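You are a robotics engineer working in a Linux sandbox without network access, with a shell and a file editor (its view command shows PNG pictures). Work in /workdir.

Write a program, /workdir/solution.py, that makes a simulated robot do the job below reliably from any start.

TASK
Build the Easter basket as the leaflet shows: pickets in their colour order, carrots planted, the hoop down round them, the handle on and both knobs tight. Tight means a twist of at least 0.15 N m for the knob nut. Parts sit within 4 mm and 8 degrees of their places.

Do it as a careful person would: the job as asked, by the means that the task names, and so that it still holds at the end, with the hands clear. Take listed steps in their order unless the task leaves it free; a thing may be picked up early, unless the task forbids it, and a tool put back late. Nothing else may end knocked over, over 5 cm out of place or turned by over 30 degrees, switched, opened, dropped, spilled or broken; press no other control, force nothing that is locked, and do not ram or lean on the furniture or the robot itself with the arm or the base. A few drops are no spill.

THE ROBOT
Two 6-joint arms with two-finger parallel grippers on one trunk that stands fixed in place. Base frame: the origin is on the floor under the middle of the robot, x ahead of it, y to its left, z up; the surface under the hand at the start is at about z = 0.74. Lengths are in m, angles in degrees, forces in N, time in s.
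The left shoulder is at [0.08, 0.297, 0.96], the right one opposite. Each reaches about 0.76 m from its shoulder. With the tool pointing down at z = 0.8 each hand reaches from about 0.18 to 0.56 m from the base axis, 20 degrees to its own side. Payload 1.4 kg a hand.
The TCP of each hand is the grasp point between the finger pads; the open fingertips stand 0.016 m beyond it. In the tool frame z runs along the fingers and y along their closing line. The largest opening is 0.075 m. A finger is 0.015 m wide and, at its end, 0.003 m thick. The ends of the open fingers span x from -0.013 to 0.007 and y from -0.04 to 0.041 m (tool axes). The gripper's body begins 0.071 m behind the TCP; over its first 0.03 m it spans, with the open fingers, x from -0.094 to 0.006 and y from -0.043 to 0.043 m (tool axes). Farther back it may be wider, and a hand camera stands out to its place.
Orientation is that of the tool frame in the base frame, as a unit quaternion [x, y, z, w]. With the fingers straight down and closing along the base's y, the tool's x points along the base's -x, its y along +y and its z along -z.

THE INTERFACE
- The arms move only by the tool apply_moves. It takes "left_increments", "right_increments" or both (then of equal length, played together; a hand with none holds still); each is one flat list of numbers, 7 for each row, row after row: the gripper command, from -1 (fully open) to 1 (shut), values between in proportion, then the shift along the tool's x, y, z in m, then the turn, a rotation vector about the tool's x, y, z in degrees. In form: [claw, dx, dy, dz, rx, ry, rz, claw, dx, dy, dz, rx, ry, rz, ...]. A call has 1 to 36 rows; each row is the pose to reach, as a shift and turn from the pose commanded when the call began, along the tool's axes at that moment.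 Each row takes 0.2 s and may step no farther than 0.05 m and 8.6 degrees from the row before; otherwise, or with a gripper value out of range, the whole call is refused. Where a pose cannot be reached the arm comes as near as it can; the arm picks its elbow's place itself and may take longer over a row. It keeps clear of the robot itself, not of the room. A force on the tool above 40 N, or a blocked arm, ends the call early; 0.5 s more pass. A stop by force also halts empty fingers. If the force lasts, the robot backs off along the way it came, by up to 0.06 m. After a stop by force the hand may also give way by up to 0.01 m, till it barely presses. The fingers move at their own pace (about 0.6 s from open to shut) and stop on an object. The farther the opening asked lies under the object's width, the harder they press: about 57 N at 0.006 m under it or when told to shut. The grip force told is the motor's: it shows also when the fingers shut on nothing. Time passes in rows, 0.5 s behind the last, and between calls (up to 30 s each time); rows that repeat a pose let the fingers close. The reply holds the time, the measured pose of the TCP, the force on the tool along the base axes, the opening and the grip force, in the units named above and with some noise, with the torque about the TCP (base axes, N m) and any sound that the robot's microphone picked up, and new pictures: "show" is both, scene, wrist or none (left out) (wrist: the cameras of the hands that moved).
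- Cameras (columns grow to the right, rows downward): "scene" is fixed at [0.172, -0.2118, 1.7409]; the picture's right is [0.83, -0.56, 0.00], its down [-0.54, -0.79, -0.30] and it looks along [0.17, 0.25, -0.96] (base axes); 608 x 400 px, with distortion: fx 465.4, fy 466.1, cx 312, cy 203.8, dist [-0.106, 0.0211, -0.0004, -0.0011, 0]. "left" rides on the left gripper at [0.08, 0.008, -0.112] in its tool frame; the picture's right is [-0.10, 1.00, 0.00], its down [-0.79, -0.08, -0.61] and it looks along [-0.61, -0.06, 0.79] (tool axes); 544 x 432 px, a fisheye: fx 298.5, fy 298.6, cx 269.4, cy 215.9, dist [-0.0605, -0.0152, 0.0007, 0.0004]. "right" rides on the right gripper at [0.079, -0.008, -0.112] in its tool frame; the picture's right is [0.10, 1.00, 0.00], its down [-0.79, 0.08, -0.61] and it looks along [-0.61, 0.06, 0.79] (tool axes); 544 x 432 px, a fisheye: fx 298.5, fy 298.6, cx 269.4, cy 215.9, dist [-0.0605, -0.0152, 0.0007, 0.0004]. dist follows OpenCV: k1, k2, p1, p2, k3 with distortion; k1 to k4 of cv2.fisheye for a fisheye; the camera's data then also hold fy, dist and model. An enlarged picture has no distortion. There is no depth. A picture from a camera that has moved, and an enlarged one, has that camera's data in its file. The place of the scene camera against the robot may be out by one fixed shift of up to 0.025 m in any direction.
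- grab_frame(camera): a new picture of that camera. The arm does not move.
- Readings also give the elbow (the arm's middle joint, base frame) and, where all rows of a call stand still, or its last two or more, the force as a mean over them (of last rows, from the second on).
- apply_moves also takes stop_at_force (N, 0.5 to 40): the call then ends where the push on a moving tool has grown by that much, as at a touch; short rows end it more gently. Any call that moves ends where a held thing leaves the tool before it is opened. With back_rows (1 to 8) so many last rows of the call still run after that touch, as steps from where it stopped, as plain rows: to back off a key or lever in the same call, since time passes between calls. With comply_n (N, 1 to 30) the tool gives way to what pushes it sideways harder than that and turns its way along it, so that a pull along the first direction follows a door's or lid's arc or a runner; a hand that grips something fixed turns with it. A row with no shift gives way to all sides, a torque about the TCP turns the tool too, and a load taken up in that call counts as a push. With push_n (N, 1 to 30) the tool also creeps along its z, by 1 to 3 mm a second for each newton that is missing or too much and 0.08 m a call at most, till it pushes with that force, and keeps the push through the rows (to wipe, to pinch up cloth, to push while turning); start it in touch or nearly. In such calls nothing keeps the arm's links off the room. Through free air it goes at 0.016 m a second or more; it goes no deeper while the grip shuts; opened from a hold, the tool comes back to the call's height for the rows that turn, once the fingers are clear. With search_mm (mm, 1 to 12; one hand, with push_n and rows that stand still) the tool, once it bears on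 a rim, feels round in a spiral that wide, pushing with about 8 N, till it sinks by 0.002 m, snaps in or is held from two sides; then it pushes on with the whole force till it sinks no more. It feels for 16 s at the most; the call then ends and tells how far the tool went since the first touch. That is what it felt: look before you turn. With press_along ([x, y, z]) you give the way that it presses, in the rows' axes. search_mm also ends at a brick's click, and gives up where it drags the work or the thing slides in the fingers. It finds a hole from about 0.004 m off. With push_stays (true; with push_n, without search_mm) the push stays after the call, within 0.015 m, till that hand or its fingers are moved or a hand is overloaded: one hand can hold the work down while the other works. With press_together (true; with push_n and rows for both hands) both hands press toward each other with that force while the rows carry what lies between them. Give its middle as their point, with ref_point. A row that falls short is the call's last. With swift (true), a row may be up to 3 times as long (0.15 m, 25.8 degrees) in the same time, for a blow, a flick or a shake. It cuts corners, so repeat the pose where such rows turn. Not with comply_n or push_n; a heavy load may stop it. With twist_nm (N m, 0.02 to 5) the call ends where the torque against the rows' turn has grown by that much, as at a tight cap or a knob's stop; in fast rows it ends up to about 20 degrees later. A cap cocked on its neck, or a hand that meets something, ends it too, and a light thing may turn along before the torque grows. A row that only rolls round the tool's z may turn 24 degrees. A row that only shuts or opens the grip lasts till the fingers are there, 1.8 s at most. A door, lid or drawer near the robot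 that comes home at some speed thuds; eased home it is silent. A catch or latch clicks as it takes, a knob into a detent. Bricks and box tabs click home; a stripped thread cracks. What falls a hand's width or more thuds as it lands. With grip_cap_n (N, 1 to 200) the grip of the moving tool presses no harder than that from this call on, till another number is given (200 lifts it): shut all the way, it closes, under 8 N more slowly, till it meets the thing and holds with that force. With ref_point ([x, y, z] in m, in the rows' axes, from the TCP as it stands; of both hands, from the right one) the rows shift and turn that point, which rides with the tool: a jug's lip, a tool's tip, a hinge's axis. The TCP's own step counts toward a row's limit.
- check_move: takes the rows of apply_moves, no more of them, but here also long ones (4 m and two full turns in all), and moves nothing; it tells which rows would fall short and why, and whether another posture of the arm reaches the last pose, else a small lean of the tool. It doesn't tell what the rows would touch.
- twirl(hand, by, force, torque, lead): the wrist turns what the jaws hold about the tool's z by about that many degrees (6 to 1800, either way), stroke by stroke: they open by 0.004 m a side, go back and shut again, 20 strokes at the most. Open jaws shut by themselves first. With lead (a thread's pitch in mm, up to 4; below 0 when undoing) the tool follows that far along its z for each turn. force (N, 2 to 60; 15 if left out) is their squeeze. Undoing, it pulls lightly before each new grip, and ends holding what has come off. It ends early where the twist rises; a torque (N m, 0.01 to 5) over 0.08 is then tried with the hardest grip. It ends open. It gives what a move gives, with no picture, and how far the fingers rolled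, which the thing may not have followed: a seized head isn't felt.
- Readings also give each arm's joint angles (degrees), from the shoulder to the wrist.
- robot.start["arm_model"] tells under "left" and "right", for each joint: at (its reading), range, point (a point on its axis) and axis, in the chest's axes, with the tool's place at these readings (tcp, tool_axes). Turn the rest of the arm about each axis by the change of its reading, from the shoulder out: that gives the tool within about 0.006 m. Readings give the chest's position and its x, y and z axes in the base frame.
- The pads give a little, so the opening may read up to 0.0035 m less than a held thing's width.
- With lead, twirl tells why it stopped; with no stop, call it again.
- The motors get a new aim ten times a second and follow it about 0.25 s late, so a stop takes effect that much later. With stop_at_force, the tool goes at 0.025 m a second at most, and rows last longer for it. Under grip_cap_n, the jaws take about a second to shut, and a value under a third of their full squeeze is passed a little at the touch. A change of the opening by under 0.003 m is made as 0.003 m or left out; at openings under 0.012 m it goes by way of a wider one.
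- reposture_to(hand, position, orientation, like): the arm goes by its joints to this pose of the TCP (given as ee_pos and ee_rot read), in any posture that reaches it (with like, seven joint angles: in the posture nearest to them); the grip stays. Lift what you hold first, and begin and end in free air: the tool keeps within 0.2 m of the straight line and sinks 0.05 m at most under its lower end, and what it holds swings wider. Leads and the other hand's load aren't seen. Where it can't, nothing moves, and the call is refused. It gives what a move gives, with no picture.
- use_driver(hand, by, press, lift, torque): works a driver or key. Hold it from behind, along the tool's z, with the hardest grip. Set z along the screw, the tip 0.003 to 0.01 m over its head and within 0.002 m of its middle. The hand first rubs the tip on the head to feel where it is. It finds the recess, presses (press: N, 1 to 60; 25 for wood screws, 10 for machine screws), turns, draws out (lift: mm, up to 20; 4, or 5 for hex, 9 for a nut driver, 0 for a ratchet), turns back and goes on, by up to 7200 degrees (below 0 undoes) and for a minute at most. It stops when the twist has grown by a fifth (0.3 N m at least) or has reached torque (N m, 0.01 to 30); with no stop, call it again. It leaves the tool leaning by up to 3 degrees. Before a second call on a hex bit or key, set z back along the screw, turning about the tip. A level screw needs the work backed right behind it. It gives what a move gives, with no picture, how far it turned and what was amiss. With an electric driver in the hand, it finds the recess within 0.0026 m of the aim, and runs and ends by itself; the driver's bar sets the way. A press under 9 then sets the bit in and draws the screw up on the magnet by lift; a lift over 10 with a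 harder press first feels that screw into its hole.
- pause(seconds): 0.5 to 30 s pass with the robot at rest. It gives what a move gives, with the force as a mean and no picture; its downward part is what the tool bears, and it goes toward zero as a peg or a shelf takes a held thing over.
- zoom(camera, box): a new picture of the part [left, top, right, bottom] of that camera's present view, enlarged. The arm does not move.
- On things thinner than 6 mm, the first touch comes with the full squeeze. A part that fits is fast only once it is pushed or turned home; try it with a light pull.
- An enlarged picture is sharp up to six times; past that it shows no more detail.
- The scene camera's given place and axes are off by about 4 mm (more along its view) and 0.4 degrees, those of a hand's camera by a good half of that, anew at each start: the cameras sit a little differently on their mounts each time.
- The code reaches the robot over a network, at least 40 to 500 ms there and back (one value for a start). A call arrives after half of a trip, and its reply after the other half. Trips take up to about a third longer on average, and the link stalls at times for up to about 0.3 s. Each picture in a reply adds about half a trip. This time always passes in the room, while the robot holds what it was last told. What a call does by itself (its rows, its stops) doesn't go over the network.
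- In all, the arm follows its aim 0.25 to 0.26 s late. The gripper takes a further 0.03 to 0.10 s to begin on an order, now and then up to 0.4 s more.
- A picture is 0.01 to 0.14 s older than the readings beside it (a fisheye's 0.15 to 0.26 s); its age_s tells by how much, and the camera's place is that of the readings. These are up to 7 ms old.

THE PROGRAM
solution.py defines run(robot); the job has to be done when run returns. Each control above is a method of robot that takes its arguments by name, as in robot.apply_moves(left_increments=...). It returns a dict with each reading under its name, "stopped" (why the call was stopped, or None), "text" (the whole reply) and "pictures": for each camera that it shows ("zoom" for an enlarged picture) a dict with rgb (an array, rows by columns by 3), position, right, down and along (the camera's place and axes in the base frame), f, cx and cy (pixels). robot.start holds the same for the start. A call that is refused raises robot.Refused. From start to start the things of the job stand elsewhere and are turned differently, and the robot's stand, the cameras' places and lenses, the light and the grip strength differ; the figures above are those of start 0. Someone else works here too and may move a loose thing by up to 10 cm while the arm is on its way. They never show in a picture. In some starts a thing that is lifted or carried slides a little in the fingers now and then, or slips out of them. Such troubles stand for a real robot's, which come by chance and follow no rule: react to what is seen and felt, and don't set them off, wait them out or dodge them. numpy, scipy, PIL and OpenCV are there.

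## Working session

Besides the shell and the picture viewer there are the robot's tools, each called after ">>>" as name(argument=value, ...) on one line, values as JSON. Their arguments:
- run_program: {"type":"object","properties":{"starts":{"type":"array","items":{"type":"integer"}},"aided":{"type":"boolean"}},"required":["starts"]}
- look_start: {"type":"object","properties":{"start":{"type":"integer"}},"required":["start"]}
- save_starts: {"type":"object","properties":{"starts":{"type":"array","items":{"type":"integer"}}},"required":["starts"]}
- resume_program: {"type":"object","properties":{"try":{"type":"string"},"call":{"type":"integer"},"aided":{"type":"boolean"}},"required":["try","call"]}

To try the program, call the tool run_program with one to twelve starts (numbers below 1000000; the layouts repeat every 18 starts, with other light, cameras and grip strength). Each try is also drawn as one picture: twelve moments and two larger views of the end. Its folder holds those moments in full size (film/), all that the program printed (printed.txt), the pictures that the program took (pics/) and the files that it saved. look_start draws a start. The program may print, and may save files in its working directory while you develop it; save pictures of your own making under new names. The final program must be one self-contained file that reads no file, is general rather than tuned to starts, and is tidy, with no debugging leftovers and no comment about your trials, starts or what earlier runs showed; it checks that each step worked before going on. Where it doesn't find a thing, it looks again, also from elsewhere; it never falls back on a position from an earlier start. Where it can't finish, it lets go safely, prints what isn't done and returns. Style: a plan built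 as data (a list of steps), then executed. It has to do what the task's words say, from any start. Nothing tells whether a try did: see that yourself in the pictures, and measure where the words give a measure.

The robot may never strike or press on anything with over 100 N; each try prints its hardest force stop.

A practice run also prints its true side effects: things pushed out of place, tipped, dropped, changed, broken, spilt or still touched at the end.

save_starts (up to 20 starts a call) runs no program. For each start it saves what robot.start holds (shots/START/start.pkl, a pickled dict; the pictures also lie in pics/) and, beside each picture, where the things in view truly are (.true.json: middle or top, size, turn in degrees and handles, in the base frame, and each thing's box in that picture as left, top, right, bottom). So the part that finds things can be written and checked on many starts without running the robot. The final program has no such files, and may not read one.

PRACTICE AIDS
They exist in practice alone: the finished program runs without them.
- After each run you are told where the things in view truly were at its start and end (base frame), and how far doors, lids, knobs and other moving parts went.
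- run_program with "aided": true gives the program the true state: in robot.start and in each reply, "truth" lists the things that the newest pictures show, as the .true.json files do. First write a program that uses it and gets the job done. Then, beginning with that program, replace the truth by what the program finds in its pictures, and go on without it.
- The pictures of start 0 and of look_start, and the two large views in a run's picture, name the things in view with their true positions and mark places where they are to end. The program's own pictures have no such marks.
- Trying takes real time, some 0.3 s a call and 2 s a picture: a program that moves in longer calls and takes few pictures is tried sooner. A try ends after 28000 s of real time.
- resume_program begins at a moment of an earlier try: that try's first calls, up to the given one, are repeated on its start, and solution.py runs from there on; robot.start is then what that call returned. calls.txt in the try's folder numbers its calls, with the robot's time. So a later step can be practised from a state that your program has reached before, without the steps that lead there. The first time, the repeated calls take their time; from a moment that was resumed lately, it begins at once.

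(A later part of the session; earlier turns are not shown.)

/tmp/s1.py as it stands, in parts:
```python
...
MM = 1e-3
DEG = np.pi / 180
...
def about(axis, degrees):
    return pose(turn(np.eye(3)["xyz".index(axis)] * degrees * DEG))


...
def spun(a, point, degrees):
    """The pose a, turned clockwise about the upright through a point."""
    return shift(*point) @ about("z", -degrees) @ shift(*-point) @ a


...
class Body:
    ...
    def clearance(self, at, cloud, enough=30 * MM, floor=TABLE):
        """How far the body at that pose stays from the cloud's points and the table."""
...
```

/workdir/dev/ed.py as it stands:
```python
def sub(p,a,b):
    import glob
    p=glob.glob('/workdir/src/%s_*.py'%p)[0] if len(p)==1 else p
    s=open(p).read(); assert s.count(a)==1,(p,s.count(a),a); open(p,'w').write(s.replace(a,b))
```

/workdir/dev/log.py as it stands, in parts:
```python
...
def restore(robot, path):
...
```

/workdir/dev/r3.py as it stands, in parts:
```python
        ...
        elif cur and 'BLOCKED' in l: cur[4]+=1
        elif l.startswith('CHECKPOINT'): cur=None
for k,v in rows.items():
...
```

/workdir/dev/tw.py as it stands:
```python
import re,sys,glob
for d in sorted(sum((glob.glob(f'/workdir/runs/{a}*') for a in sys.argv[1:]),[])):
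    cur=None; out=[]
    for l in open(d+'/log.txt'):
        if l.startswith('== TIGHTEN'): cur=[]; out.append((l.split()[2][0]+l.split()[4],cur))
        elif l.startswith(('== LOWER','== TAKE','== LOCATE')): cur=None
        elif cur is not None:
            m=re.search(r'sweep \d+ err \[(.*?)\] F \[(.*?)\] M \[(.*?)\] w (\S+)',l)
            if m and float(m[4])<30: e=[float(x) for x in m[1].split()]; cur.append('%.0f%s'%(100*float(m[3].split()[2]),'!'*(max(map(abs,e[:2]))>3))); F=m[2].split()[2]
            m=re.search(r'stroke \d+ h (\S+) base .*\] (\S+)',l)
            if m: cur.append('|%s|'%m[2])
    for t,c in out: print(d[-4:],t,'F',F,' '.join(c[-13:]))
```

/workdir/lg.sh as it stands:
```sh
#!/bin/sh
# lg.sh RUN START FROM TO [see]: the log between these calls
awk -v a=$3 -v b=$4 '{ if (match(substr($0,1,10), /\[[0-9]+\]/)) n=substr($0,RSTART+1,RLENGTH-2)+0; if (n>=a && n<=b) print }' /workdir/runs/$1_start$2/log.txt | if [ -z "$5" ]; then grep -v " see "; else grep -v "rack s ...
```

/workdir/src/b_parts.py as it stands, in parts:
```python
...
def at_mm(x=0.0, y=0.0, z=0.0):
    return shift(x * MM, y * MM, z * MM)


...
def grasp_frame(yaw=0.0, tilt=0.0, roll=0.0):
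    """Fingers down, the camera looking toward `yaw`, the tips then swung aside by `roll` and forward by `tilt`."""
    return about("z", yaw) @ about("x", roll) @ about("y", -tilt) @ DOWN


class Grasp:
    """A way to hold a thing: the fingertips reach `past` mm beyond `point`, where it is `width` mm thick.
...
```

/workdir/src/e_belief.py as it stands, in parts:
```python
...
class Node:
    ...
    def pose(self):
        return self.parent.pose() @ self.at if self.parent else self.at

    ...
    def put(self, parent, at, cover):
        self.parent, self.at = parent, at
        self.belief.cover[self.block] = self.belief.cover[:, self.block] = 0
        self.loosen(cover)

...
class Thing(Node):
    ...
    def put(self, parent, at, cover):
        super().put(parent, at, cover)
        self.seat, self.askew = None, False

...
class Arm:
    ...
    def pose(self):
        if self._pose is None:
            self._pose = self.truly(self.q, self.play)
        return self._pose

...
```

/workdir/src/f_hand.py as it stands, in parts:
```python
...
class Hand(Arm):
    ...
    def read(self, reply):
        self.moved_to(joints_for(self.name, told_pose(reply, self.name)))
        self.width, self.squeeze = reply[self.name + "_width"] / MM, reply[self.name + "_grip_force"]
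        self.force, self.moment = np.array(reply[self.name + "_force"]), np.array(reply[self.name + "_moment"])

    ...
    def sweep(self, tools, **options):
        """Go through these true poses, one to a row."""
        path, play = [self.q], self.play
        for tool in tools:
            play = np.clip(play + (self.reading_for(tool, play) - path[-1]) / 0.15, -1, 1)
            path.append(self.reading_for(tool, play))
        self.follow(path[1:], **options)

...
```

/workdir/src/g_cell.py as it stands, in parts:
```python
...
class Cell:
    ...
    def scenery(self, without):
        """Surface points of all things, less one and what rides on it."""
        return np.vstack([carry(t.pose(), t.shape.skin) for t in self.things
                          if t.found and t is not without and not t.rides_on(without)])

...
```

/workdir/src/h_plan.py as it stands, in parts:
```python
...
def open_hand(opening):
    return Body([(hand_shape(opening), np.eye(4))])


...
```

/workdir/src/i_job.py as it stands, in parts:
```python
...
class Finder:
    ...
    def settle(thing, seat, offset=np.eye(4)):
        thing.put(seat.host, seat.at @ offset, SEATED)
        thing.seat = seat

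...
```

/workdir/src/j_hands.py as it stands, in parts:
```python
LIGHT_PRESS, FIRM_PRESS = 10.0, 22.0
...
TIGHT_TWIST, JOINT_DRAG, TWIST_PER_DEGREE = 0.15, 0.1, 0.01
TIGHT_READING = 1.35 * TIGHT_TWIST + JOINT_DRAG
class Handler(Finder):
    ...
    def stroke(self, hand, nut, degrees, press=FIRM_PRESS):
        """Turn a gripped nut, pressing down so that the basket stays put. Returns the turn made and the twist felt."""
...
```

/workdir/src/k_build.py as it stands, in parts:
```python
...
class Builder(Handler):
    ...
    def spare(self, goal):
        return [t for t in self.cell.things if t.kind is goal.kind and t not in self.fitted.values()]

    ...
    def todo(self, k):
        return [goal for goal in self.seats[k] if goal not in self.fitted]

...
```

>>> run_program(starts=[2106,2107,2113,2114,2116,2118])

```text
start 2106: the program ran to its end; ended at 1958 s after 934 calls; force stops 0; side effects: none; picture: runs/080_start2106/film.png
truly, at the start (base frame, m): basket base middle [0.502, -0.021, 0.816], turned 167.0 degrees; pink picket middle [0.472, 0.298, 0.791], turned -92.0 degrees; yellow picket middle [0.426, 0.248, 0.791], turned -92.0 degrees; blue picket middle [0.384, 0.301, 0.791], turned -92.0 degrees; lilac picket middle [0.516, 0.297, 0.791], turned -92.0 degrees; lilac picket middle [0.47, 0.246, 0.791], turned -92.0 degrees; blue picket middle [0.428, 0.3, 0.791], turned -92.0 degrees; yellow picket middle [0.382, 0.249, 0.791], turned -92.0 degrees; pink picket middle [0.514, 0.245, 0.791], turned -92.0 degrees; felt carrot middle [0.264, 0.226, 0.798], turned -96.0 degrees; felt carrot middle [0.258, 0.171, 0.798], turned -96.0 degrees; felt carrot middle [0.253, 0.115, 0.798], turned -96.0 degrees; basket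 hoop middle [0.487, -0.214, 0.747], turned -142.0 degrees; basket handle middle [0.332, -0.064, 0.757], turned 73.0 degrees; knob nut middle [0.299, -0.285, 0.752], turned -61.0 degrees; knob nut middle [0.382, 0.107, 0.752], turned 103.0 degrees
truly, at the end (base frame, m): basket base middle [0.412, -0.163, 0.816], turned -125.0 degrees; pink picket middle [0.403, -0.099, 0.791], turned 55.0 degrees; yellow picket middle [0.386, -0.125, 0.791], turned -125.0 degrees; blue picket middle [0.454, -0.173, 0.791], turned 55.0 degrees; lilac picket middle [0.474, -0.149, 0.791], turned 55.0 degrees; lilac picket middle [0.352, -0.177, 0.791], turned -125.0 degrees; blue picket middle [0.368, -0.15, 0.791], turned -125.0 degrees; yellow picket middle [0.436, -0.198, 0.791], turned 55.0 degrees; pink picket middle [0.419, -0.224, 0.791], turned -125.0 degrees; felt carrot middle [0.412, -0.163, 0.798], turned 24.0 degrees; felt carrot middle [0.435, -0.129, 0.798], turned 145.0 degrees; felt carrot middle [0.396, -0.194, 0.797], turned -69.0 degrees; basket hoop middle [0.412, -0.163, 0.811], turned 55.0 degrees; basket handle middle [0.412, -0.163, 0.892], turned -125.0 degrees; knob nut middle [0.367, -0.226, 0.894], turned 38.0 degrees; knob nut middle [0.457, -0.099, 0.894], turned 63.0 degrees
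fitted 15 calls 934 real 1873 busy 1464

start 2107: the program ran to its end; ended at 1513 s after 864 calls; force stops 0; side effects: none; picture: runs/080_start2107/film.png
truly, at the start (base frame, m): basket base middle [0.449, -0.079, 0.816], turned -141.0 degrees; pink picket middle [0.477, 0.19, 0.791], turned -95.0 degrees; yellow picket middle [0.428, 0.142, 0.791], turned -95.0 degrees; blue picket middle [0.389, 0.197, 0.791], turned -95.0 degrees; lilac picket middle [0.52, 0.186, 0.791], turned -95.0 degrees; lilac picket middle [0.472, 0.138, 0.791], turned -95.0 degrees; blue picket middle [0.433, 0.194, 0.791], turned -95.0 degrees; yellow picket middle [0.384, 0.146, 0.791], turned -95.0 degrees; pink picket middle [0.516, 0.134, 0.791], turned -95.0 degrees; felt carrot middle [0.269, 0.158, 0.798], turned -92.0 degrees; felt carrot middle [0.267, 0.102, 0.798], turned -92.0 degrees; felt carrot middle [0.264, 0.047, 0.798], turned -92.0 degrees; basket hoop middle [0.456, -0.267, 0.747], turned -11.0 degrees; basket handle middle [0.295, -0.088, 0.757], turned -88.0 degrees; knob nut middle [0.236, -0.224, 0.752], turned -138.0 degrees; knob nut middle [0.351, -0.377, 0.752], turned -172.0 degrees
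truly, at the end (base frame, m): basket base middle [0.374, -0.06, 0.816], turned -89.0 degrees; pink picket middle [0.33, -0.015, 0.791], turned -89.0 degrees; yellow picket middle [0.415, -0.075, 0.791], turned -89.0 degrees; blue picket middle [0.331, -0.077, 0.791], turned -89.0 degrees; lilac picket middle [0.332, -0.107, 0.791], turned -88.0 degrees; lilac picket middle [0.416, -0.012, 0.791], turned -89.0 degrees; blue picket middle [0.414, -0.044, 0.791], turned -89.0 degrees; yellow picket middle [0.33, -0.046, 0.791], turned -89.0 degrees; pink picket middle [0.416, -0.106, 0.791], turned -89.0 degrees; felt carrot middle [0.369, -0.065, 0.797], turned -99.0 degrees; felt carrot middle [0.373, -0.02, 0.798], turned -148.0 degrees; felt carrot middle [0.375, -0.1, 0.798], turned -30.0 degrees; basket hoop middle [0.374, -0.061, 0.811], turned -88.0 degrees; basket handle middle [0.373, -0.061, 0.892], turned -89.0 degrees; knob nut middle [0.372, 0.018, 0.894], turned -126.0 degrees; knob nut middle [0.376, -0.138, 0.894], turned -112.0 degrees
fitted 15 calls 864 real 1520 busy 1220

start 2113: the program ran to its end; ended at 1572 s after 820 calls; force stops 0; side effects: none; picture: runs/080_start2113/film.png
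truly, at the start (base frame, m): basket base middle [0.477, 0.036, 0.816], turned -24.0 degrees; pink picket middle [0.486, 0.238, 0.791], turned -87.0 degrees; yellow picket middle [0.445, 0.183, 0.791], turned -87.0 degrees; blue picket middle [0.399, 0.233, 0.791], turned -87.0 degrees; lilac picket middle [0.53, 0.24, 0.791], turned -87.0 degrees; lilac picket middle [0.489, 0.186, 0.791], turned -87.0 degrees; blue picket middle [0.442, 0.235, 0.791], turned -87.0 degrees; yellow picket middle [0.402, 0.181, 0.791], turned -87.0 degrees; pink picket middle [0.533, 0.188, 0.791], turned -87.0 degrees; felt carrot middle [0.278, 0.198, 0.798], turned -68.0 degrees; felt carrot middle [0.299, 0.146, 0.798], turned -68.0 degrees; felt carrot middle [0.32, 0.094, 0.798], turned -68.0 degrees; basket hoop middle [0.491, -0.183, 0.747], turned 121.0 degrees; basket handle middle [0.281, -0.073, 0.757], turned -104.0 degrees; knob nut middle [0.291, -0.225, 0.752], turned 56.0 degrees; knob nut middle [0.361, -0.146, 0.752], turned -138.0 degrees
truly, at the end (base frame, m): basket base middle [0.414, 0.035, 0.816], turned -118.0 degrees; pink picket middle [0.398, 0.096, 0.791], turned -118.0 degrees; yellow picket middle [0.445, 0.002, 0.791], turned 62.0 degrees; blue picket middle [0.369, 0.042, 0.791], turned -118.0 degrees; lilac picket middle [0.354, 0.014, 0.791], turned -118.0 degrees; lilac picket middle [0.473, 0.056, 0.791], turned -118.0 degrees; blue picket middle [0.459, 0.029, 0.791], turned -118.0 degrees; yellow picket middle [0.383, 0.069, 0.791], turned -118.0 degrees; pink picket middle [0.428, -0.024, 0.791], turned -118.0 degrees; felt carrot middle [0.414, 0.036, 0.798], turned 48.0 degrees; felt carrot middle [0.39, -0.002, 0.798], turned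 -60.0 degrees; felt carrot middle [0.433, 0.07, 0.798], turned -106.0 degrees; basket hoop middle [0.414, 0.035, 0.811], turned -118.0 degrees; basket handle middle [0.414, 0.036, 0.892], turned 62.0 degrees; knob nut middle [0.45, 0.104, 0.894], turned 40.0 degrees; knob nut middle [0.377, -0.033, 0.894], turned -132.0 degrees
fitted 15 calls 820 real 1453 busy 1216

start 2114: the program ran to its end; ended at 1949 s after 1013 calls; force stops 0; side effects: none; picture: runs/080_start2114/film.png
truly, at the start (base frame, m): basket base middle [0.491, 0.006, 0.816], turned 77.0 degrees; pink picket middle [0.516, 0.252, 0.791], turned -90.0 degrees; yellow picket middle [0.472, 0.2, 0.791], turned -90.0 degrees; blue picket middle [0.428, 0.252, 0.791], turned -90.0 degrees; lilac picket middle [0.56, 0.252, 0.791], turned -90.0 degrees; lilac picket middle [0.516, 0.2, 0.791], turned -90.0 degrees; blue picket middle [0.472, 0.252, 0.791], turned -90.0 degrees; yellow picket middle [0.428, 0.2, 0.791], turned -90.0 degrees; pink picket middle [0.56, 0.2, 0.791], turned -90.0 degrees; felt carrot middle [0.363, 0.224, 0.798], turned -90.0 degrees; felt carrot middle [0.363, 0.168, 0.798], turned -90.0 degrees; felt carrot middle [0.363, 0.112, 0.798], turned -90.0 degrees; basket hoop middle [0.448, -0.224, 0.747], turned 96.0 degrees; basket handle middle [0.36, -0.05, 0.757], turned -92.0 degrees; knob nut middle [0.285, 0.11, 0.752], turned 67.0 degrees; knob nut middle [0.304, -0.141, 0.752], turned -101.0 degrees
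truly, at the end (base frame, m): basket base middle [0.466, -0.178, 0.816], turned 46.0 degrees; pink picket middle [0.467, -0.114, 0.791], turned -134.0 degrees; yellow picket middle [0.487, -0.219, 0.791], turned 46.0 degrees; blue picket middle [0.426, -0.161, 0.792], turned -133.0 degrees; lilac picket middle [0.529, -0.174, 0.791], turned -133.0 degrees; lilac picket middle [0.403, -0.182, 0.791], turned -134.0 degrees; blue picket middle [0.506, -0.195, 0.791], turned -134.0 degrees; yellow picket middle [0.447, -0.138, 0.792], turned -134.0 degrees; pink picket middle [0.463, -0.24, 0.791], turned -134.0 degrees; felt carrot middle [0.439, -0.207, 0.798], turned 167.0 degrees; felt carrot middle [0.501, -0.149, 0.797], turned 170.0 degrees; felt carrot middle [0.466, -0.178, 0.798], turned -58.0 degrees; basket hoop middle [0.466, -0.178, 0.811], turned 47.0 degrees; basket handle middle [0.466, -0.177, 0.892], turned 46.0 degrees; knob nut middle [0.412, -0.234, 0.894], turned -46.0 degrees; knob nut middle [0.52, -0.121, 0.894], turned 166.0 degrees
fitted 15 calls 1013 real 1921 busy 1526

start 2116: the program ran to its end; ended at 2039 s after 1034 calls; force stops 0; side effects: none; picture: runs/080_start2116/film.png
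truly, at the start (base frame, m): basket base middle [0.545, 0.052, 0.816], turned -57.0 degrees; pink picket middle [0.604, 0.276, 0.791], turned -105.0 degrees; yellow picket middle [0.548, 0.237, 0.791], turned -105.0 degrees; blue picket middle [0.519, 0.298, 0.791], turned -105.0 degrees; lilac picket middle [0.647, 0.264, 0.791], turned -105.0 degrees; lilac picket middle [0.591, 0.225, 0.791], turned -105.0 degrees; blue picket middle [0.562, 0.287, 0.791], turned -105.0 degrees; yellow picket middle [0.506, 0.248, 0.791], turned -105.0 degrees; pink picket middle [0.633, 0.214, 0.791], turned -105.0 degrees; felt carrot middle [0.359, 0.303, 0.798], turned -83.0 degrees; felt carrot middle [0.366, 0.247, 0.798], turned -83.0 degrees; felt carrot middle [0.372, 0.192, 0.798], turned -83.0 degrees; basket hoop middle [0.575, -0.202, 0.747], turned 50.0 degrees; basket handle middle [0.389, -0.004, 0.757], turned 73.0 degrees; knob nut middle [0.307, -0.196, 0.752], turned 85.0 degrees; knob nut middle [0.411, -0.13, 0.752], turned -145.0 degrees
truly, at the end (base frame, m): basket base middle [0.508, -0.165, 0.816], turned -99.0 degrees; pink picket middle [0.543, -0.218, 0.791], turned 81.0 degrees; yellow picket middle [0.548, -0.188, 0.791], turned 81.0 degrees; blue picket middle [0.463, -0.173, 0.791], turned -99.0 degrees; lilac picket middle [0.558, -0.126, 0.791], turned 81.0 degrees; lilac picket middle [0.458, -0.204, 0.791], turned -100.0 degrees; blue picket middle [0.553, -0.157, 0.791], turned 80.0 degrees; yellow picket middle [0.47, -0.143, 0.791], turned 81.0 degrees; pink picket middle [0.473, -0.112, 0.791], turned 80.0 degrees; felt carrot middle [0.515, -0.126, 0.798], turned -160.0 degrees; felt carrot middle [0.507, -0.165, 0.798], turned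 -146.0 degrees; felt carrot middle [0.501, -0.204, 0.798], turned 155.0 degrees; basket hoop middle [0.508, -0.165, 0.811], turned 81.0 degrees; basket handle middle [0.507, -0.166, 0.892], turned -99.0 degrees; knob nut middle [0.495, -0.242, 0.894], turned 55.0 degrees; knob nut middle [0.52, -0.088, 0.894], turned 180.0 degrees
fitted 15 calls 1034 real 1930 busy 1587

start 2118: the program ran to its end; ended at 1560 s after 864 calls; force stops 0; side effects: none; picture: runs/080_start2118/film.png
truly, at the start (base frame, m): basket base middle [0.459, -0.119, 0.816], turned 148.0 degrees; pink picket middle [0.483, 0.083, 0.791], turned -90.0 degrees; yellow picket middle [0.439, 0.031, 0.791], turned -90.0 degrees; blue picket middle [0.395, 0.083, 0.791], turned -90.0 degrees; lilac picket middle [0.527, 0.083, 0.791], turned -90.0 degrees; lilac picket middle [0.483, 0.031, 0.791], turned -90.0 degrees; blue picket middle [0.439, 0.083, 0.791], turned -90.0 degrees; yellow picket middle [0.395, 0.031, 0.791], turned -90.0 degrees; pink picket middle [0.527, 0.031, 0.791], turned -90.0 degrees; felt carrot middle [0.308, 0.048, 0.798], turned -97.0 degrees; felt carrot middle [0.301, -0.007, 0.798], turned -97.0 degrees; felt carrot middle [0.294, -0.063, 0.798], turned -97.0 degrees; basket hoop middle [0.435, -0.346, 0.747], turned 74.0 degrees; basket handle middle [0.319, -0.311, 0.757], turned -94.0 degrees; knob nut middle [0.308, -0.15, 0.752], turned 2.0 degrees; knob nut middle [0.255, -0.262, 0.752], turned 114.0 degrees
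truly, at the end (base frame, m): basket base middle [0.401, -0.12, 0.816], turned 92.0 degrees; pink picket middle [0.356, -0.075, 0.791], turned -88.0 degrees; yellow picket middle [0.442, -0.134, 0.791], turned 92.0 degrees; blue picket middle [0.358, -0.137, 0.791], turned -88.0 degrees; lilac picket middle [0.362, -0.168, 0.791], turned -88.0 degrees; lilac picket middle [0.441, -0.072, 0.791], turned -88.0 degrees; blue picket middle [0.443, -0.103, 0.791], turned -88.0 degrees; yellow picket middle [0.357, -0.106, 0.791], turned 92.0 degrees; pink picket middle [0.443, -0.165, 0.791], turned -88.0 degrees; felt carrot middle [0.401, -0.12, 0.798], turned -133.0 degrees; felt carrot middle [0.399, -0.08, 0.798], turned -148.0 degrees; felt carrot middle [0.402, -0.16, 0.798], turned -29.0 degrees; basket hoop middle [0.4, -0.121, 0.811], turned 92.0 degrees; basket handle middle [0.4, -0.12, 0.892], turned 92.0 degrees; knob nut middle [0.404, -0.198, 0.894], turned -36.0 degrees; knob nut middle [0.398, -0.042, 0.894], turned 41.0 degrees
fitted 15 calls 864 real 1529 busy 1251
```

```bash
cd /workdir; for s in 2106 2107 2113 2114 2116 2118; do echo "--- $s"; grep "worst\|CHECKPOINT\|Trying\|STRAIGHT\|TAKE.*base\|found at\|confirm\|is tight" runs/080_start$s/log.txt | sed 's/np.float64//g; s/ real.*//; s/CHECKPOINT/CP/' | awk '/CP/{cp=$2" f"$4; next} {print cp": "$0}' | cut -c1-140; done
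```

```text
--- 2106
19 f0: == TAKE left base tilt 20 [ 0.505 -0.02   0.74 ]
117 f3:    worst [0.4 0.7 0.2 3.2 0.9] carrots [] 
181 f5:    worst [0.8 0.6 0.7 3.2 0.9] carrots [(0.4), (0.9)] 
212 f6:    worst [0.7 0.6 1.1 3.2 0.7] carrots [(0.5), (0.8), (0.4)] 
299 f9: Trying again: the left arm stopped: stopped in row 20 (left hand): the held thing left the tool; the commanded pose is now the measu
299 f9:    found at [0.519 0.122 0.783] lean 177 askew low -2.5
327 f9: == TAKE left base tilt 10 [0.466 0.088 0.741]
327 f9: Trying again: the blue picket is not where it was.
327 f9:    found at [0.494 0.061 0.786] lean 0  low 0.0
358 f9: == TAKE left base tilt 10 [ 0.482 -0.002  0.74 ]
358 f9:    worst [0.8 0.7 1.1 3.3 0.6] carrots [(0.5), (0.6), (0.2)] 
358 f9: Trying again: the blue picket is not where it was.
358 f9:    found at [0.446 0.022 0.794] lean 2 askew low 8.2
451 f10:    worst [1.  0.8 1.2 3.5 0.7] carrots [(0.5), (0.4), (0.2)] [ 0.6 -4.5  0.1  0.  -4.5  0.4  0.7  0.3]
481 f11:    worst [1.1 0.8 1.2 3.5 0.7] carrots [(0.5), (0.4), (0.3)] [ 0.7 -4.4  0.1  0.  -4.5  0.2  0.8  0.5]
481 f11:    worst [0.9 0.8 1.3 3.6 0.6] carrots [(0.6), (0.2), (0.5)] 
536 f12: == TAKE right base tilt 10 [ 0.481 -0.03   0.74 ]
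536 f12:    worst [0.7 0.8 1.3 3.7 0.5] carrots [(0.6), (0.8), (0.7)] 
536 f12:    worst [0.8 0.7 1.4 3.8 1.8] carrots [(0.2), (0.7), (0.1)] 
596 f13: A knob nut is tight: the wrist reads 0.36 N m.
761 f14: A knob nut is tight: the wrist reads 0.51 N m.
761 f14:    worst [0.8 0.7 1.5 8.7 0.5] carrots [(8.7), (0.5), (0.7)] 
--- 2107
18 f0: == TAKE right base tilt 0 [ 0.447 -0.087  0.741]
110 f3:    worst [0.5 0.8 0.4 3.4 0.6] carrots [] 
175 f5:    worst [1.2 0.7 0.7 3.4 0.8] carrots [(0.6), (0.3)] 
206 f6:    worst [0.9 0.7 0.8 3.4 0.6] carrots [(0.1), (0.6), (1.0)] 
334 f10:    worst [0.8 0.8 1.  3.5 0.9] carrots [(0.1), (0.5), (1.0)] [ 0.2  4.9 -4.5 -0.   0.5  0.2  4.3  0.6]
364 f11:    worst [1.  0.8 1.1 3.5 1. ] carrots [(0.1), (0.6), (1.0)] [ 0.4  5.1 -4.5  0.2  0.5  0.3  4.4  0.8]
364 f11: Trying again: the hoop is not where it was.
364 f11:    found at [ 0.502 -0.346  0.747] lean 0  low -0.1
400 f11:    worst [0.8 0.8 1.1 3.8 0.6] carrots [(0.6), (0.5), (1.3)] [ 0.4 -2.6 -4.5  0.3  0.9  0.5 -2.6  0.7]
400 f11:    worst [0.9 0.8 1.2 3.7 0.6] carrots [(0.2), (0.5), (0.9)] 
444 f12:    worst [0.8 0.8 1.2 3.8 0.6] carrots [(0.5), (0.5), (1.4)] 
482 f13: A knob nut is tight: the wrist reads 0.36 N m.
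653 f14: A knob nut is tight: the wrist reads 0.37 N m.
653 f14:    worst [0.8 0.8 1.2 7.2 0.7] carrots [(1.2), (0.3), (7.2)] 
--- 2113
19 f0: == TAKE left base tilt 0 [0.482 0.041 0.741]
114 f3:    worst [0.5 0.5 0.1 2.6 1.2] carrots [] 
171 f5:    worst [0.8 0.5 0.7 2.6 1.1] carrots [(0.5), (1.0)] 
202 f6:    worst [1.  0.7 1.1 2.5 1. ] carrots [(0.3), (0.7), (1.8)] 
316 f10:    worst [0.8 2.4 1.1 3.5 1.3] carrots [(0.7), (3.1), (1.5)] [ 1.3  0.2 -1.5  0.7 -6.4  3.8  0.9  2.3]
347 f11:    worst [0.8 1.1 1.4 3.6 1.2] carrots [(0.1), (0.9), (1.9)] [ 1.  -0.2 -1.9  1.9 -5.3  3.7  2.3  1. ]
347 f11:    worst [0.8 1.4 1.4 3.  1.2] carrots [(0.2), (0.7), (1.7)] 
411 f12:    worst [0.9 1.  1.5 3.1 1.1] carrots [(0.3), (0.5), (2.4)] 
449 f13: A knob nut is tight: the wrist reads 0.55 N m.
636 f14: A knob nut is tight: the wrist reads 0.40 N m.
636 f14:    worst [1.  1.  1.5 6.3 0.9] carrots [(6.3), (0.4), (1.5)] 
--- 2114
18 f0: == TAKE right base tilt 20 [ 0.497 -0.001  0.74 ]
121 f3:    worst [1.1 0.4 0.2 3.6 0.4] carrots [] 
198 f5:    worst [1.3 0.4 0.8 3.7 0.3] carrots [(0.6), (0.5)] 
229 f6:    worst [1.1 0.4 0.9 3.7 0.3] carrots [(0.7), (0.2), (0.6)] 
260 f7: == TAKE left base tilt 10 [0.465 0.018 0.741]
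260 f7:    worst [1.1 0.6 1.1 3.7 0.3] carrots [(0.7), (0.4), (0.9)] 
364 f10:    worst [1.2 0.5 1.1 3.8 0.3] carrots [(0.6), (0.3), (0.7)] [ 0.6  5.8  5.5  0.6  6.1  0.4  0.6 -1.2]
426 f11:    worst [1.2 0.5 1.2 4.  0.3] carrots [(0.6), (0.4), (0.7)] [ 0.6  6.   6.1  0.8  6.3  0.6  0.8 -1.2]
426 f11:    worst [0.8 0.5 1.2 3.5 0.4] carrots [(1.4), (0.2), (1.1)] 
512 f12: == TAKE right base tilt 20 [0.454 0.055 0.741]
512 f12:    worst [0.9 0.5 1.3 3.5 0.6] carrots [(0.7), (0.2), (0.8)] 
512 f12:    worst [1.  0.5 1.4 1.  0.8] carrots [(0.6), (0.2), (1.0)] 
575 f13: Trying again: the right arm stopped: it fell short.
597 f13: A knob nut is tight: the wrist reads 0.34 N m.
778 f14: Trying again: the knob nut is not where it was.
778 f14:    found at [ 0.369 -0.122  0.751] lean 0  low -0.2
785 f14: A knob nut is tight: the wrist reads 0.32 N m.
785 f14:    worst [0.9 0.6 1.3 9.1 1.2] carrots [(0.9), (9.1), (0.6)] 
--- 2116
19 f0: == TAKE left base tilt 20 [0.543 0.048 0.74 ]
111 f3:    worst [0.9 0.7 1.  0.7 1. ] carrots [] 
198 f5:    worst [1.  0.7 0.7 0.7 0.5] carrots [(0.5), (0.5)] 
229 f6:    worst [1.1 0.7 1.  0.7 0.4] carrots [(0.5), (0.4), (0.2)] 
263 f7: == TAKE left base tilt 20 [0.489 0.017 0.741]
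263 f7:    worst [0.6 0.7 1.1 4.5 0.1] carrots [(1.9), (0.5), (1.4)] 
388 f10:    worst [0.5 0.6 1.1 4.2 0.9] carrots [(1.2), (0.6), (1.1)] [ 0.4 -0.  -5.5  0.8 -5.1  3.6  0.6 -4.7]
455 f11: == TAKE left base tilt 20 [0.504 0.116 0.741]
455 f11:    worst [0.7 0.6 1.2 4.5 0.5] carrots [(1.1), (0.8), (0.8)] [ 6.3 -4.   1.2  0.4  1.   7.8  0.4  0.7]
455 f11:    worst [0.7 0.6 1.3 3.9 0.7] carrots [(0.8), (0.7), (0.6)] [ 6.3 -3.9  1.1  0.2  1.   6.2  0.3  0.8]
455 f11:    worst [0.8 0.8 1.2 3.9 1.2] carrots [(0.6), (0.3), (0.4)] 
544 f12: == TAKE right base tilt 10 [ 0.478 -0.015  0.74 ]
544 f12:    worst [0.7 0.9 1.3 3.9 0.2] carrots [(0.5), (0.6), (0.2)] 
544 f12: Trying again: the handle is not where it was.
544 f12:    found at [ 0.292 -0.021  0.757] lean 0  low 0.1
579 f12:    worst [0.7 0.8 1.3 3.8 0.2] carrots [(0.9), (0.8), (0.5)] 
612 f13: A knob nut is tight: the wrist reads 0.37 N m.
787 f14: A knob nut is tight: the wrist reads 0.35 N m.
787 f14:    worst [0.7 0.9 1.3 3.9 0.7] carrots [(0.4), (0.2), (0.3)] 
--- 2118
19 f0: == TAKE right base tilt 10 [ 0.472 -0.119  0.74 ]
99 f2: Trying again: the right arm stopped: it fell short.
133 f3:    worst [0.4 0.5 0.4 3.3 0.6] carrots [] 
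199 f5:    worst [0.8 0.2 0.8 3.3 0.6] carrots [(0.7), (0.8)] 
235 f6:    worst [0.5 0.3 0.8 3.2 0.7] carrots [(0.6), (0.7), (1.2)] 
368 f10:    worst [0.7 0.5 1.3 3.7 0.8] carrots [(1.8), (0.7), (2.3)] [0.4 0.1 5.5 1.3 6.1 1.1 0.8 0.1]
401 f11:    worst [0.7 0.5 1.4 3.9 0.9] carrots [(0.5), (0.7), (0.7)] [0.6 0.1 5.5 2.2 6.6 1.1 0.7 0. ]
401 f11:    worst [2.  0.7 1.4 3.7 0.6] carrots [(0.3), (0.6), (0.6)] 
463 f12:    worst [1.8 0.7 1.5 3.7 0.6] carrots [(0.5), (0.6), (0.4)] 
495 f13: A knob nut is tight: the wrist reads 0.46 N m.
676 f14: A knob nut is tight: the wrist reads 0.38 N m.
676 f14:    worst [1.6 0.8 1.5 4.  0.6] carrots [(0.9), (0.6), (0.4)] 
```

```bash
cd /workdir && for r in runs/06[0-9]_* runs/07[0-7]_* runs/080_*; do if grep -q "fitted 15" $r/printed.txt; then echo "$(basename $r) $(grep worst $r/log.txt | tail -1 | sed 's/np.float64//g; s/.*carrots//') $(grep -c 'is tight' $r/log.txt)"; fi; done; ./lg.sh 080 2107 630 660 | cut -c1-150; grep -n "" dev/tw.py | head -20
```

```text
060_start1030  [(0.9), (2.0), (1.8)]  0
060_start1035  [(1.5), (0.4), (1.7)]  0
060_start1039  [(2.5), (1.3), (2.2)]  0
060_start1043  [(3.1), (2.3), (2.8)]  0
066_start2019  [(2.5), (1.3), (2.6)]  0
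066_start2021  [(2.5), (1.3), (1.8)]  0
066_start2024  [(0.9), (0.1), (1.2)]  0
066_start2029  [(2.4), (0.2), (1.9)]  0
071_start2034  [(2.2), (1.3), (2.2)]  0
071_start2039  [(2.3), (2.1), (2.6)]  0
071_start2040  [(0.4), (0.2), (0.5)]  0
071_start2041  [(2.5), (2.2), (2.7)]  0
071_start2044  [(3.1), (0.6), (2.8)]  0
072_start2043  [(1.1), (2.6), (2.3)]  0
072_start2046  [(0.5), (1.5), (1.8)]  0
072_start2048  [(0.4), (0.7), (0.9)]  0
072_start2049  [(0.3), (1.5), (2.3)]  0
072_start2054  [(0.1), (1.8), (1.3)]  0
075_start2053  [(2.3), (0.6), (3.1)]  0
075_start2055  [(0.6), (11.5), (0.2)]  0
075_start2056  [(2.8), (1.0), (1.0)]  0
075_start2068  [(2.5), (0.2), (2.9)]  0
075_start2069  [(3.2), (0.4), (0.3)]  0
076_start2072  [(0.3), (0.2), (0.0)]  2
076_start2074  [(0.8), (0.8), (0.5)]  2
076_start2076  [(0.4), (0.3), (0.4)]  2
076_start2079  [(0.4), (0.6), (0.2)]  2
076_start2081  [(0.1), (0.7), (0.7)]  2
076_start2086  [(0.9), (0.5), (0.5)]  2
077_start2073  [(0.6), (0.6), (0.4)]  2
077_start2097  [(0.8), (0.7), (0.3)]  2
077_start2099  [(0.3), (0.8), (0.5)]  2
080_start2106  [(8.7), (0.5), (0.7)]  2
080_start2107  [(1.2), (0.3), (7.2)]  2
080_start2113  [(6.3), (0.4), (1.5)]  2
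080_start2114  [(0.9), (9.1), (0.6)]  2
080_start2116  [(0.4), (0.2), (0.3)]  2
080_start2118  [(0.9), (0.6), (0.4)]  2
[632] t1151 r sweep 12 err [-0.3 -0.1 -0.1 -0. -0. -0.2] F [2.3 1. 0.] w 40.6 0.0
[634] t1153 r grip 0 F [3.3 1.1 -0.3] w 25.7 49.8
[635] t1154 r sweep 5 err [-0.9 0.1 -5. -0.2 0.9 -0.4] F [-1.3 0.1 20.] w 25.7 49.4
[636] t1156 r sweep 5 err [-0.7 -0.4 -5.1 -0.2 1.1 -0.6] F [-2.1 -0.1 19.3] w 25.7 49.3
[637] t1158 r sweep 5 err [-0.7 -1.1 -5.1 0.5 1.1 -0.6] F [-1.9 -0.1 19.6] w 25.7 50.0
[638] t1160 r sweep 5 err [-0.8 -1.4 -5. 0.7 0.9 -0.7] F [0.5 1.3 20.9] w 25.7 49.7
[639] t1161 r sweep 5 err [-1.6 -1.6 -5.5 0.8 0.1 -0.7] F [2.3 2. 18.2] w 25.7 49.8
[640] t1163 r sweep 5 err [-1.3 -1.7 -5.7 0.7 0.1 -1.4] F [1.6 3. 19.3] w 25.7 49.7
[641] t1165 r sweep 5 err [-1.8 -1.5 -5.7 0.9 -0.6 -2.3] F [1.3 2.1 19.] w 25.7 50.2
[642] t1166 r sweep 3 err [-1.8 -1.6 -5.7 0.9 -0.4 -2.4] F [0.3 2. 15.5] w 25.7 50.4
 stroke 165 h 0.3 base [393.1 -68.1] 102.9
[644] t1168 r grip 41 F [0.4 0.7 0.6] w 40.7 0.1
[646] t1171 r sweep 11 err [-1.5 -0.6 -1. -0.1 0.1 -0.2] F [3.3 1.2 0.] w 40.7 0.0
[648] t1173 r glide z164.2 err [-0.5 -0.2 -0.6 0.1 0. -0.1] F [-2.8 -1.6 -0.5] w 40.7 0.0
[649] t1174 r grip 0 F [-3.4 -1.6 0.1] w 25.5 50.1
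[650] t1176 r sweep 5 err [0.2 0.4 -1.9 -0.6 0.6 -2.9] F [-3.4 -0.9 8.1] w 25.5 50.1
 stroke 18 h 0.1 base [393. -68.4] 102.8
A knob nut is tight: the wrist reads 0.36 N m.
[652] t1178 r grip 41 F [-0.8 -0.3 0.5] w 41.5 0.0
[653] t1180 r glide z198.5 err [2.1 0.8 0.4 0.4 -0.1 0.1] F [2. 0.7 -1.3] w 41.5 0.0
FITTED ('knob nut', array([-0.8, -0.2, 0.1, 0.1, 0.]))
CHECKPOINT 653 fitted 14 real 1153
== TAKE right knob nut tilt 5 [0.225 -0.23 0.739]
[654] t1188 r travel [0.225 -0.234 0.794] err [1.3 -1.1 -0.4 0.2 0.2 0.] F [-0.1 -1.2 2.6] w 41.5 0.1
[656] t1190 r glide z37.0 err [-1.7 0.5 -0.5 -0.1 -0.1 0.1] F [0.6 -1.2 1.9] w 41.5 0.1
[658] t1192 r glide z19.1 err [-0.5 -1.5 -0.6 0.1 -0. 0.1] F [0. -0.1 1.8] w 41.5 0.0
[660] t1194 r glide z19.1 err [0.5 1. 0.2 0.1 -0.2 0.1] F [1. -0.8 -0.9] w 41.5 0.1
1:import re,sys,glob
2:for d in sorted(sum((glob.glob(f'/workdir/runs/{a}*') for a in sys.argv[1:]),[])):
3:    cur=None; out=[]
4:    for l in open(d+'/log.txt'):
5:        if l.startswith('== TIGHTEN'): cur=[]; out.append((l.split()[2][0]+l.split()[4],cur))
6:        elif l.startswith(('== LOWER','== TAKE','== LOCATE')): cur=None
7:        elif cur is not None:
8:            m=re.search(r'sweep \d+ err \[(.*?)\] F \[(.*?)\] M \[(.*?)\] w (\S+)',l)
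9:            if m and float(m[4])<30: e=[float(x) for x in m[1].split()]; cur.append('%.0f%s'%(100*float(m[3].split()[2]),'!'*(max(map(abs,e[:2]))>3))); F=m[2].split()[2]
10:            m=re.search(r'stroke \d+ h (\S+) base .*\] (\S+)',l)
11:            if m: cur.append('|%s|'%m[2])
12:    for t,c in out: print(d[-4:],t,'F',F,' '.join(c[-13:]))
```

```bash
cd /workdir && python3 dev/tw.py 080 077 | cut -c1-170; for s in 2106 2107 2113 2114 2116 2118; do echo "-- $s"; grep -A12 "is tight" runs/080_start$s/log.txt | grep "see . base" | awk 'NR<3' | cut -c1-110; grep -B1 "is tight" runs/080_start$s/log.txt | grep stroke;  done; grep -n "stroke" dev/log.py | cut -c1-250
```

```text
2073 r5 F 8.2 14 21 12 6 7 |-149.2| 15 18 16 44 |-149.2| 43! |-149.1|
2073 r5 F 8.2 3 |-157.9| 10 7 4 9 5 18 30 34 |-157.9| 46 |-157.8|
2087 r5 F 8.5 7 3 |89.1| 3 8 10 9 5 17 31 |88.6| 39 |88.5|
2097 r10 F 8.8 7 11 |-76.1| 3 5 3 7 7 13 45 |-76.2| 44 |-76.5|
2097 r20 F 8.8 5 9 12 8 12 15 |-79.1| 21 22 56 |-79.1| 39 |-79.0|
2099 r5 F 8.7 8 6 |90.0| 8 6 4 3 10 15 32 |89.9| 41 |89.8|
2099 r5 F 8.7 6 |87.9| 4 10 11 3 9 16 25 37 |87.8| 32 |87.7|
2106 r5 F 9.5 4 |89.1| 6 8 6 7 6 15 29 32 |89.2| 36 |89.2|
2106 r5 F 9.5 3 |77.2| 2 4 9 6 8 7 13 31 |77.1| 51! |77.2|
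2107 r5 F 11.1 2! |103.0| 4 5 8 5 11 8 27 31 |102.9| 36 |102.8|
2107 r10 F 11.1 10 60! |104.1| 4 |104.7| 4 18 27 30 35 |104.5| 37 |105.2|
2113 r5 F 8.5 6 2 6 5 4 11 25 26 23 35 |75.4| 55 |75.6|
2113 l5 F 8.5 |71.7| 2 2 5 3 10 13 29 30 35 |71.8| 40 |71.6|
2114 r5 F 9.2 9 15 29 33 |87.8| 14! |87.8| 28 24 40 |88.5| 34! |88.5|
2114 r20 F 9.2 |65.9| 5 3 7 3 7 8 |65.7| 13 31 |65.7| 32! |65.9|
2116 r10 F 10. |88.7| 7 6 4 7 11 16 26 29 39 |88.6| 37 |88.4|
2116 r25 F 10. 25! 25! 9 15! 11 16 13 18 |83.8| 44! |83.6| 35 |84.0|
2118 r5 F 9.4 |104.3| 7 2 6 5 6 11 25 29 38 |104.2| 46 |104.3|
2118 r5 F 9.4 3 |103.7| 10 6 6 4 6 10 27 36 |103.5| 38 |103.6|
-- 2106
   [928] see r base share 0.49/0.49 n 90 moved [  7.8  13.    1.3   0.2  -0.5 -11.9]
   [928] see r base share 0.49/0.49 n 90 moved [  7.8  13.    1.3   0.2  -0.5 -11.9]
   stroke 18 h 0.5 base [ 420.2 -196.5] 89.2
   stroke 18 h 0.3 base [ 440.6 -178.1] 77.2
-- 2107
   [655] see r base share 0.96/0.96 n 135 moved [-1.5 -0.5 -0.6  0.1  0.1 -1.5]
   [655] see r base share 0.96/0.96 n 135 moved [-1.5  0.2 -0.6  0.1  0.1 -1.5]
   stroke 18 h 0.1 base [393.  -68.4] 102.8
   stroke 18 h -0.9 base [387.1 -67.7] 105.2
-- 2113
   [814] see l base share 1.00/1.00 n 72 moved [ 3.2 12.3  0.2 -0.  -0.1 -8.1]
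   [814] see l base share 1.00/1.00 n 72 moved [ 3.2 12.3  0.2 -0.  -0.1 -8.1]
   stroke 18 h -0.4 base [417.5  35.6] 75.6
   stroke 18 h 0.4 base [422.5  36.6] 71.6
-- 2114
   [780] see r base share 0.96/0.96 n 171 moved [ -1.  -33.3  -0.   -0.    0.2 -22.7]
   [780] see r base share 0.96/0.96 n 171 moved [ -1.  -33.3  -0.   -0.    0.2 -22.7]
   stroke 18 h 0.2 base [ 453.3 -207.1] 88.5
   stroke 18 h -0.3 base [ 489.4 -199.9] 65.9
-- 2116
   [789] see r base share 0.90/0.92 n 141 moved [ 0.4 -1.2  1.  -0.1  0.1 -2.9]
   [789] see r base share 0.91/0.92 n 142 moved [ 0.3 -1.9  1.1 -0.2  0.1 -3.1]
   stroke 18 h 0.0 base [ 504.2 -175.2] 88.4
   stroke 18 h -0.3 base [ 509.3 -172.6] 84.0
-- 2118
   [678] see r base share 0.99/0.99 n 180 moved [-0.8 -0.4  0.3  0.  -0.  -0.5]
   [678] see r base share 0.98/0.98 n 180 moved [-1.3  0.7 -0.   0.1 -0.  -0.5]
   stroke 18 h -0.2 base [ 431.9 -128.1] 104.3
   stroke 18 h 0.0 base [ 430.  -123.7] 103.6
24:_wrap(Handler, 'stroke', after=lambda s, h, t, d, *a: print('   stroke', d, 'h %.1f' % t.seat.miss(t).height, 'base', (s.base.pose()[:2, 3] / MM).round(1), '%.1f' % yaw_of(s.base.pose())))
```

```bash
cd /workdir && ls runs/080_start2107/cp runs/080_start2106/cp | tr '\n' ' '; cat > dev/r5.py <<'E'
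import sys, time
exec(open('/workdir/dev/q2.py').read().split('def why')[0])
job=restore(R,'/workdir/runs/080_start2107/cp/653.pkl')
goal=job.todo(6)[0]; nut=job.spare(goal)[0]; job.settle(nut,goal)
tilts=list(range(-30,50,5))
for c in job.carrots[:3]:
    seat=c.seat; cloud=job.cell.scenery(c)
    P('carrot at', (seat.at[:3,3]/MM).round())
    if seat.at[0,3]<-0.01: continue
    for lean_dir in (None,0,45,90,135,180):
        off=np.zeros(3) if lean_dir is None else 10.5*np.array([np.cos(lean_dir*DEG),np.sin(lean_dir*DEG),0])
        out=[]
        for az in range(-180,180,15):
            best=(-9,None)
            for t in tilts:
              for side in (0,-3,3):
                g=Grasp((side,0,77),grasp_frame(0,t),4,22.5,0,squash=1,spare=8,approach=50)
                tool=seat.pose()@at_mm(*off)@about('z',az)@g.at
                r=min(open_hand(round(g.open)).clearance(tool@at_mm(z=-b),cloud,10*MM,-1) for b in (0,15,30))/MM
                best=max(best,(r,(t,side)),key=lambda b:b[0])
            if best[0]>0: out.append('%d:%.1f%s'%(az,best[0],best[1]))
        P(' ',lean_dir,' '.join(out))
E
timeout 550 python3 dev/r5.py
```

```text
runs/080_start2106/cp: 117.pkl 154.pkl 181.pkl 19.pkl 212.pkl 243.pkl 269.pkl 299.pkl 327.pkl 358.pkl 399.pkl 429.pkl 451.pkl 481.pkl 536.pkl 596.pkl 62.pkl 761.pkl 92.pkl  runs/080_start2107/cp: 110.pkl 144.pkl 175.pkl 18.pkl 206.pkl 239.pkl 269.pkl 313.pkl 334.pkl 364.pkl 400.pkl 444.pkl 482.pkl 61.pkl 653.pkl 85.pkl carrot at [-40.   0.   6.]
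carrot at [40.  0.  6.]
  None -90:0.8(-15, 3) -75:2.5(-25, 3) 75:3.0(-30, 3) 90:0.8(-15, 3)
  0 -105:1.3(-20, 0) -90:1.2(-25, 3) 90:1.2(-20, 3) 105:1.2(-20, 0)
  45 -90:0.6(-25, 3) 75:1.2(-25, 0) 90:3.0(-20, -3) 105:1.6(-15, 0)
  90 75:3.0(-20, 3) 90:2.7(-10, 3) 105:0.8(-10, 3)
  135 60:1.3(-30, 3) 90:1.1(-10, 3)
  180 
carrot at [0. 0. 6.]
  None -90:1.5(-15, 0) 90:0.6(-20, -3)
  0 
  45 75:1.0(-20, 3) 90:1.5(-10, 3)
  90 -90:0.6(-25, -3) 90:0.3(-10, -3) 105:0.2(-15, 3)
  135 90:1.7(-10, 3) 105:0.7(-20, 3)
  180 90:0.1(-25, 3)
```

```bash
cd /workdir && cat > /tmp/e3.py <<'E'
import sys; sys.path.insert(0,'dev')
from ed import sub
sub('j', '''    def stroke(self, hand, nut, degrees, press=FIRM_PRESS):
        """Turn a gripped nut, pressing down so that the basket stays put. Returns the turn made and the twist felt."""
''', '''    def stroke(self, hand, nut, degrees, at_once=20):
        """Turn a gripped nut; returns the turn made and the twist felt.

        Near the end it goes slowly and presses hard, since a jerk of the basket would tip the carrots.
        """
''')
sub('j', '''TWIST_PER_DEGREE, 4, 20)))
            angles = np.r_[np.linspace(done, done + step, int(step / 7) + 2)[1:], [done + step] * 2]
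            hand.sweep([spun(start, axis, a) for a in angles], press=LIGHT_PRESS if free >= step else press)
''', '''TWIST_PER_DEGREE, 4, at_once)))
            pace, press = (7, LIGHT_PRESS) if free >= step else (3.5, FIRM_PRESS)
            angles = np.r_[np.linspace(done, done + step, int(step / pace) + 2)[1:], [done + step] * 2]
            hand.sweep([spun(start, axis, a) for a in angles], press=press)
''')
sub('j', '''self.stroke(hand, nut, 18, LIGHT_PRESS) if proving else self.stroke(hand, nut, spin)
                if proving and twist >= TIGHT_TWIST + JOINT_DRAG:''', '''self.stroke(hand, nut, 26, 6) if proving else self.stroke(hand, nut, spin)
                if proving and twist >= TIGHT_READING:''')
E
python3 /tmp/e3.py; grep -n "def stroke" -A22 src/j_hands.py; ./lg.sh 080 2106 299 450 | grep "^==\|Trying\|found at\|FITTED\|BLOCKED" | cut -c1-120; ./lg.sh 080 2114 575 600 | cut -c1-150 | tail -12;  ./lg.sh 080 2118 99 112 | cut -c1-150 | tail -12
```

```text
201:    def stroke(self, hand, nut, degrees, at_once=20):
202-        """Turn a gripped nut; returns the turn made and the twist felt.
203-
204-        Near the end it goes slowly and presses hard, since a jerk of the basket would tip the carrots.
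205-        """
206-        start, done, twist = hand.pose(), 0.0, 0.0
207-        axis = carry(start, carry(inverse(start), nut.middle()) * (1, 0, 1))
208-        while done < degrees and twist < TIGHT_READING:
209-            free = (nut.seat.miss(nut).height - 1.5) / PITCH * 360
210-            step = min(degrees - done, max(free, np.clip((TIGHT_READING - twist) / TWIST_PER_DEGREE, 4, at_once)))
211-            pace, press = (7, LIGHT_PRESS) if free >= step else (3.5, FIRM_PRESS)
212-            angles = np.r_[np.linspace(done, done + step, int(step / pace) + 2)[1:], [done + step] * 2]
213-            hand.sweep([spun(start, axis, a) for a in angles], press=press)
214-            done, twist = done + step, hand.moment[2]
215-            nut.at = nut.at @ at_mm(z=-step / 360 * PITCH)
216-        nut.loosen(doubt((0, 0, 0.15), 0))
217-        self.jostle(nut, 2.5)
218-        return done, twist
219-
220-    def way_to_turn(self, nut):
221-        """The hand, grasp, variant and stroke for a nut; from steeply above if it can be, since a slanting wrist presses less."""
222-        for limit in (1, np.inf):
223-            grasps = [grasp for grasp in nut.kind.grasps if grasp.cost <= limit and not grasp.rough]
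FITTED ('yellow picket', array([0. , 0.4, 0. , 0.3, 0.3]))
== TAKE left blue picket tilt 10 [0.381 0.302 0.746]
== LOWER left blue picket base [0.512 0.094 0.747]
Trying again: the left arm stopped: stopped in row 20 (left hand): the held thing left the tool; the commanded pose is n
== LOCATE blue picket [0.509 0.117 0.871]
 found at [0.519 0.122 0.783] lean 177 askew low -2.5
== DIG blue picket
== TAKE left base tilt 10 [0.466 0.088 0.741]
== LOWER left base None [0.48 0. 0.74]
Trying again: the blue picket is not where it was.
== LOCATE blue picket [0.519 0.122 0.783]
 found at [0.494 0.061 0.786] lean 0 low 0.0
== TAKE left base tilt 10 [0.482 -0.002 0.74]
== LOWER left base None [0.48 -0.028 0.74]
== INSPECT
== TAKE left blue picket tilt 15 [0.494 0.061 0.74]
Trying again: the blue picket is not where it was.
== LOCATE blue picket [0.494 0.061 0.786]
 found at [0.446 0.022 0.794] lean 2 askew low 8.2
== DIG blue picket
== TAKE left blue picket tilt 10 [0.447 0.024 0.748]
== LOWER left blue picket picket rack [0.469 0.247 0.746]
 BLOCKED 1 [-0.7 1.6 0.3] aim [-0.1 0.1 0.]
== TAKE left blue picket tilt 15 [0.469 0.246 0.746]
== RIGHT blue picket [0.3 1.7 -0.1 3.2 -0.3]
== LOWER left blue picket base [0.477 0.016 0.746]
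== NO WITNESS
[584] t1131 r glide z19.2 err [-1.4 -0.6 -1.5 -0.2 0.1 -0.2] F [-1.1 -4.4 -0.3] w 41.1 0.0
[585] t1132 r grip 0 F [-1.2 -3.3 0.9] w 25.5 58.9
[586] t1134 r glide z33.3 err [0.9 1.2 0.6 0.3 -0.1 -0.] F [0.5 1.9 -2.] w 25.5 58.8
== LOWER right knob nut base [0.457 -0.286 0.883]
[588] t1142 r travel [0.457 -0.286 0.928] err [0.4 2.4 -2.8 0.1 0.4 -0.2] F [1.5 0.9 1.8] w 25.5 59.1
[591] t1181 l travel [0.321 -0.216 0.967] err [-3.9 3.8 -2.9 -0.3 0.8 0.5] F [-1.5 3.4 -0.4] w 75.1 0.0
[593] t1182 r glide z184.7 err [-1.2 0.8 -0.8 -0.4 0.2 -0.2] F [-4.6 -1.9 -1.] w 25.5 59.1
Trying again: the right arm stopped: it fell short.
CHECKPOINT 597 fitted 13 real 1079
== LOWER right knob nut base [0.458 -0.286 0.883]
[599] t1203 l travel [0.25 0.45 1.] err [1.3 -0.3 -1.3 0.2 -0. 0.3] F [-0.6 -1. 1.] w 75.1 0.0
[600] t1204 r travel [0.458 -0.285 0.927] err [1.3 -0.1 -0. 0.1 -0.1 0.2] F [1.7 0.5 -2.3] w 25.5 59.2
CHECKPOINT 99 fitted 2 real 179
== TAKE left yellow picket tilt 25 [0.409 0.032 0.746]
[103] t193 l grip 19 F [-0.5 -0.6 0.1] w 19.3 0.0
[104] t195 l glide z148.8 err [1.3 -0.4 -1.8 -0.3 0. 0.2] F [1.5 -3.2 -1.6] w 19.3 0.0
Trying again: the right arm stopped: it fell short.
CHECKPOINT 104 fitted 2 real 185
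== TAKE right yellow picket tilt 10 [0.409 0.032 0.746]
[105] t205 l travel [0.25 0.45 1.] err [3.9 -0.2 -0.2 0.1 -0.3 0.3] F [1.8 0.4 0.1] w 19.3 0.1
[106] t206 r grip 19 F [-1.1 0.7 0.8] w 18.8 0.2
[107] t211 r travel [0.409 0.024 0.866] err [-3. 0.3 0.9 0.2 0.4 0.3] F [-4.1 -2.7 -0.1] w 18.8 0.1
[109] t213 r glide z126.3 err [-2.1 0.1 -1.5 -0.3 0.4 -0.] F [-1.4 -2. -0.9] w 18.8 0.1
[111] t215 r glide z106.8 err [-0.5 -1.5 -1. -0.4 0.3 -0.] F [-1.5 -2.3 0.6] w 18.8 0.1
```

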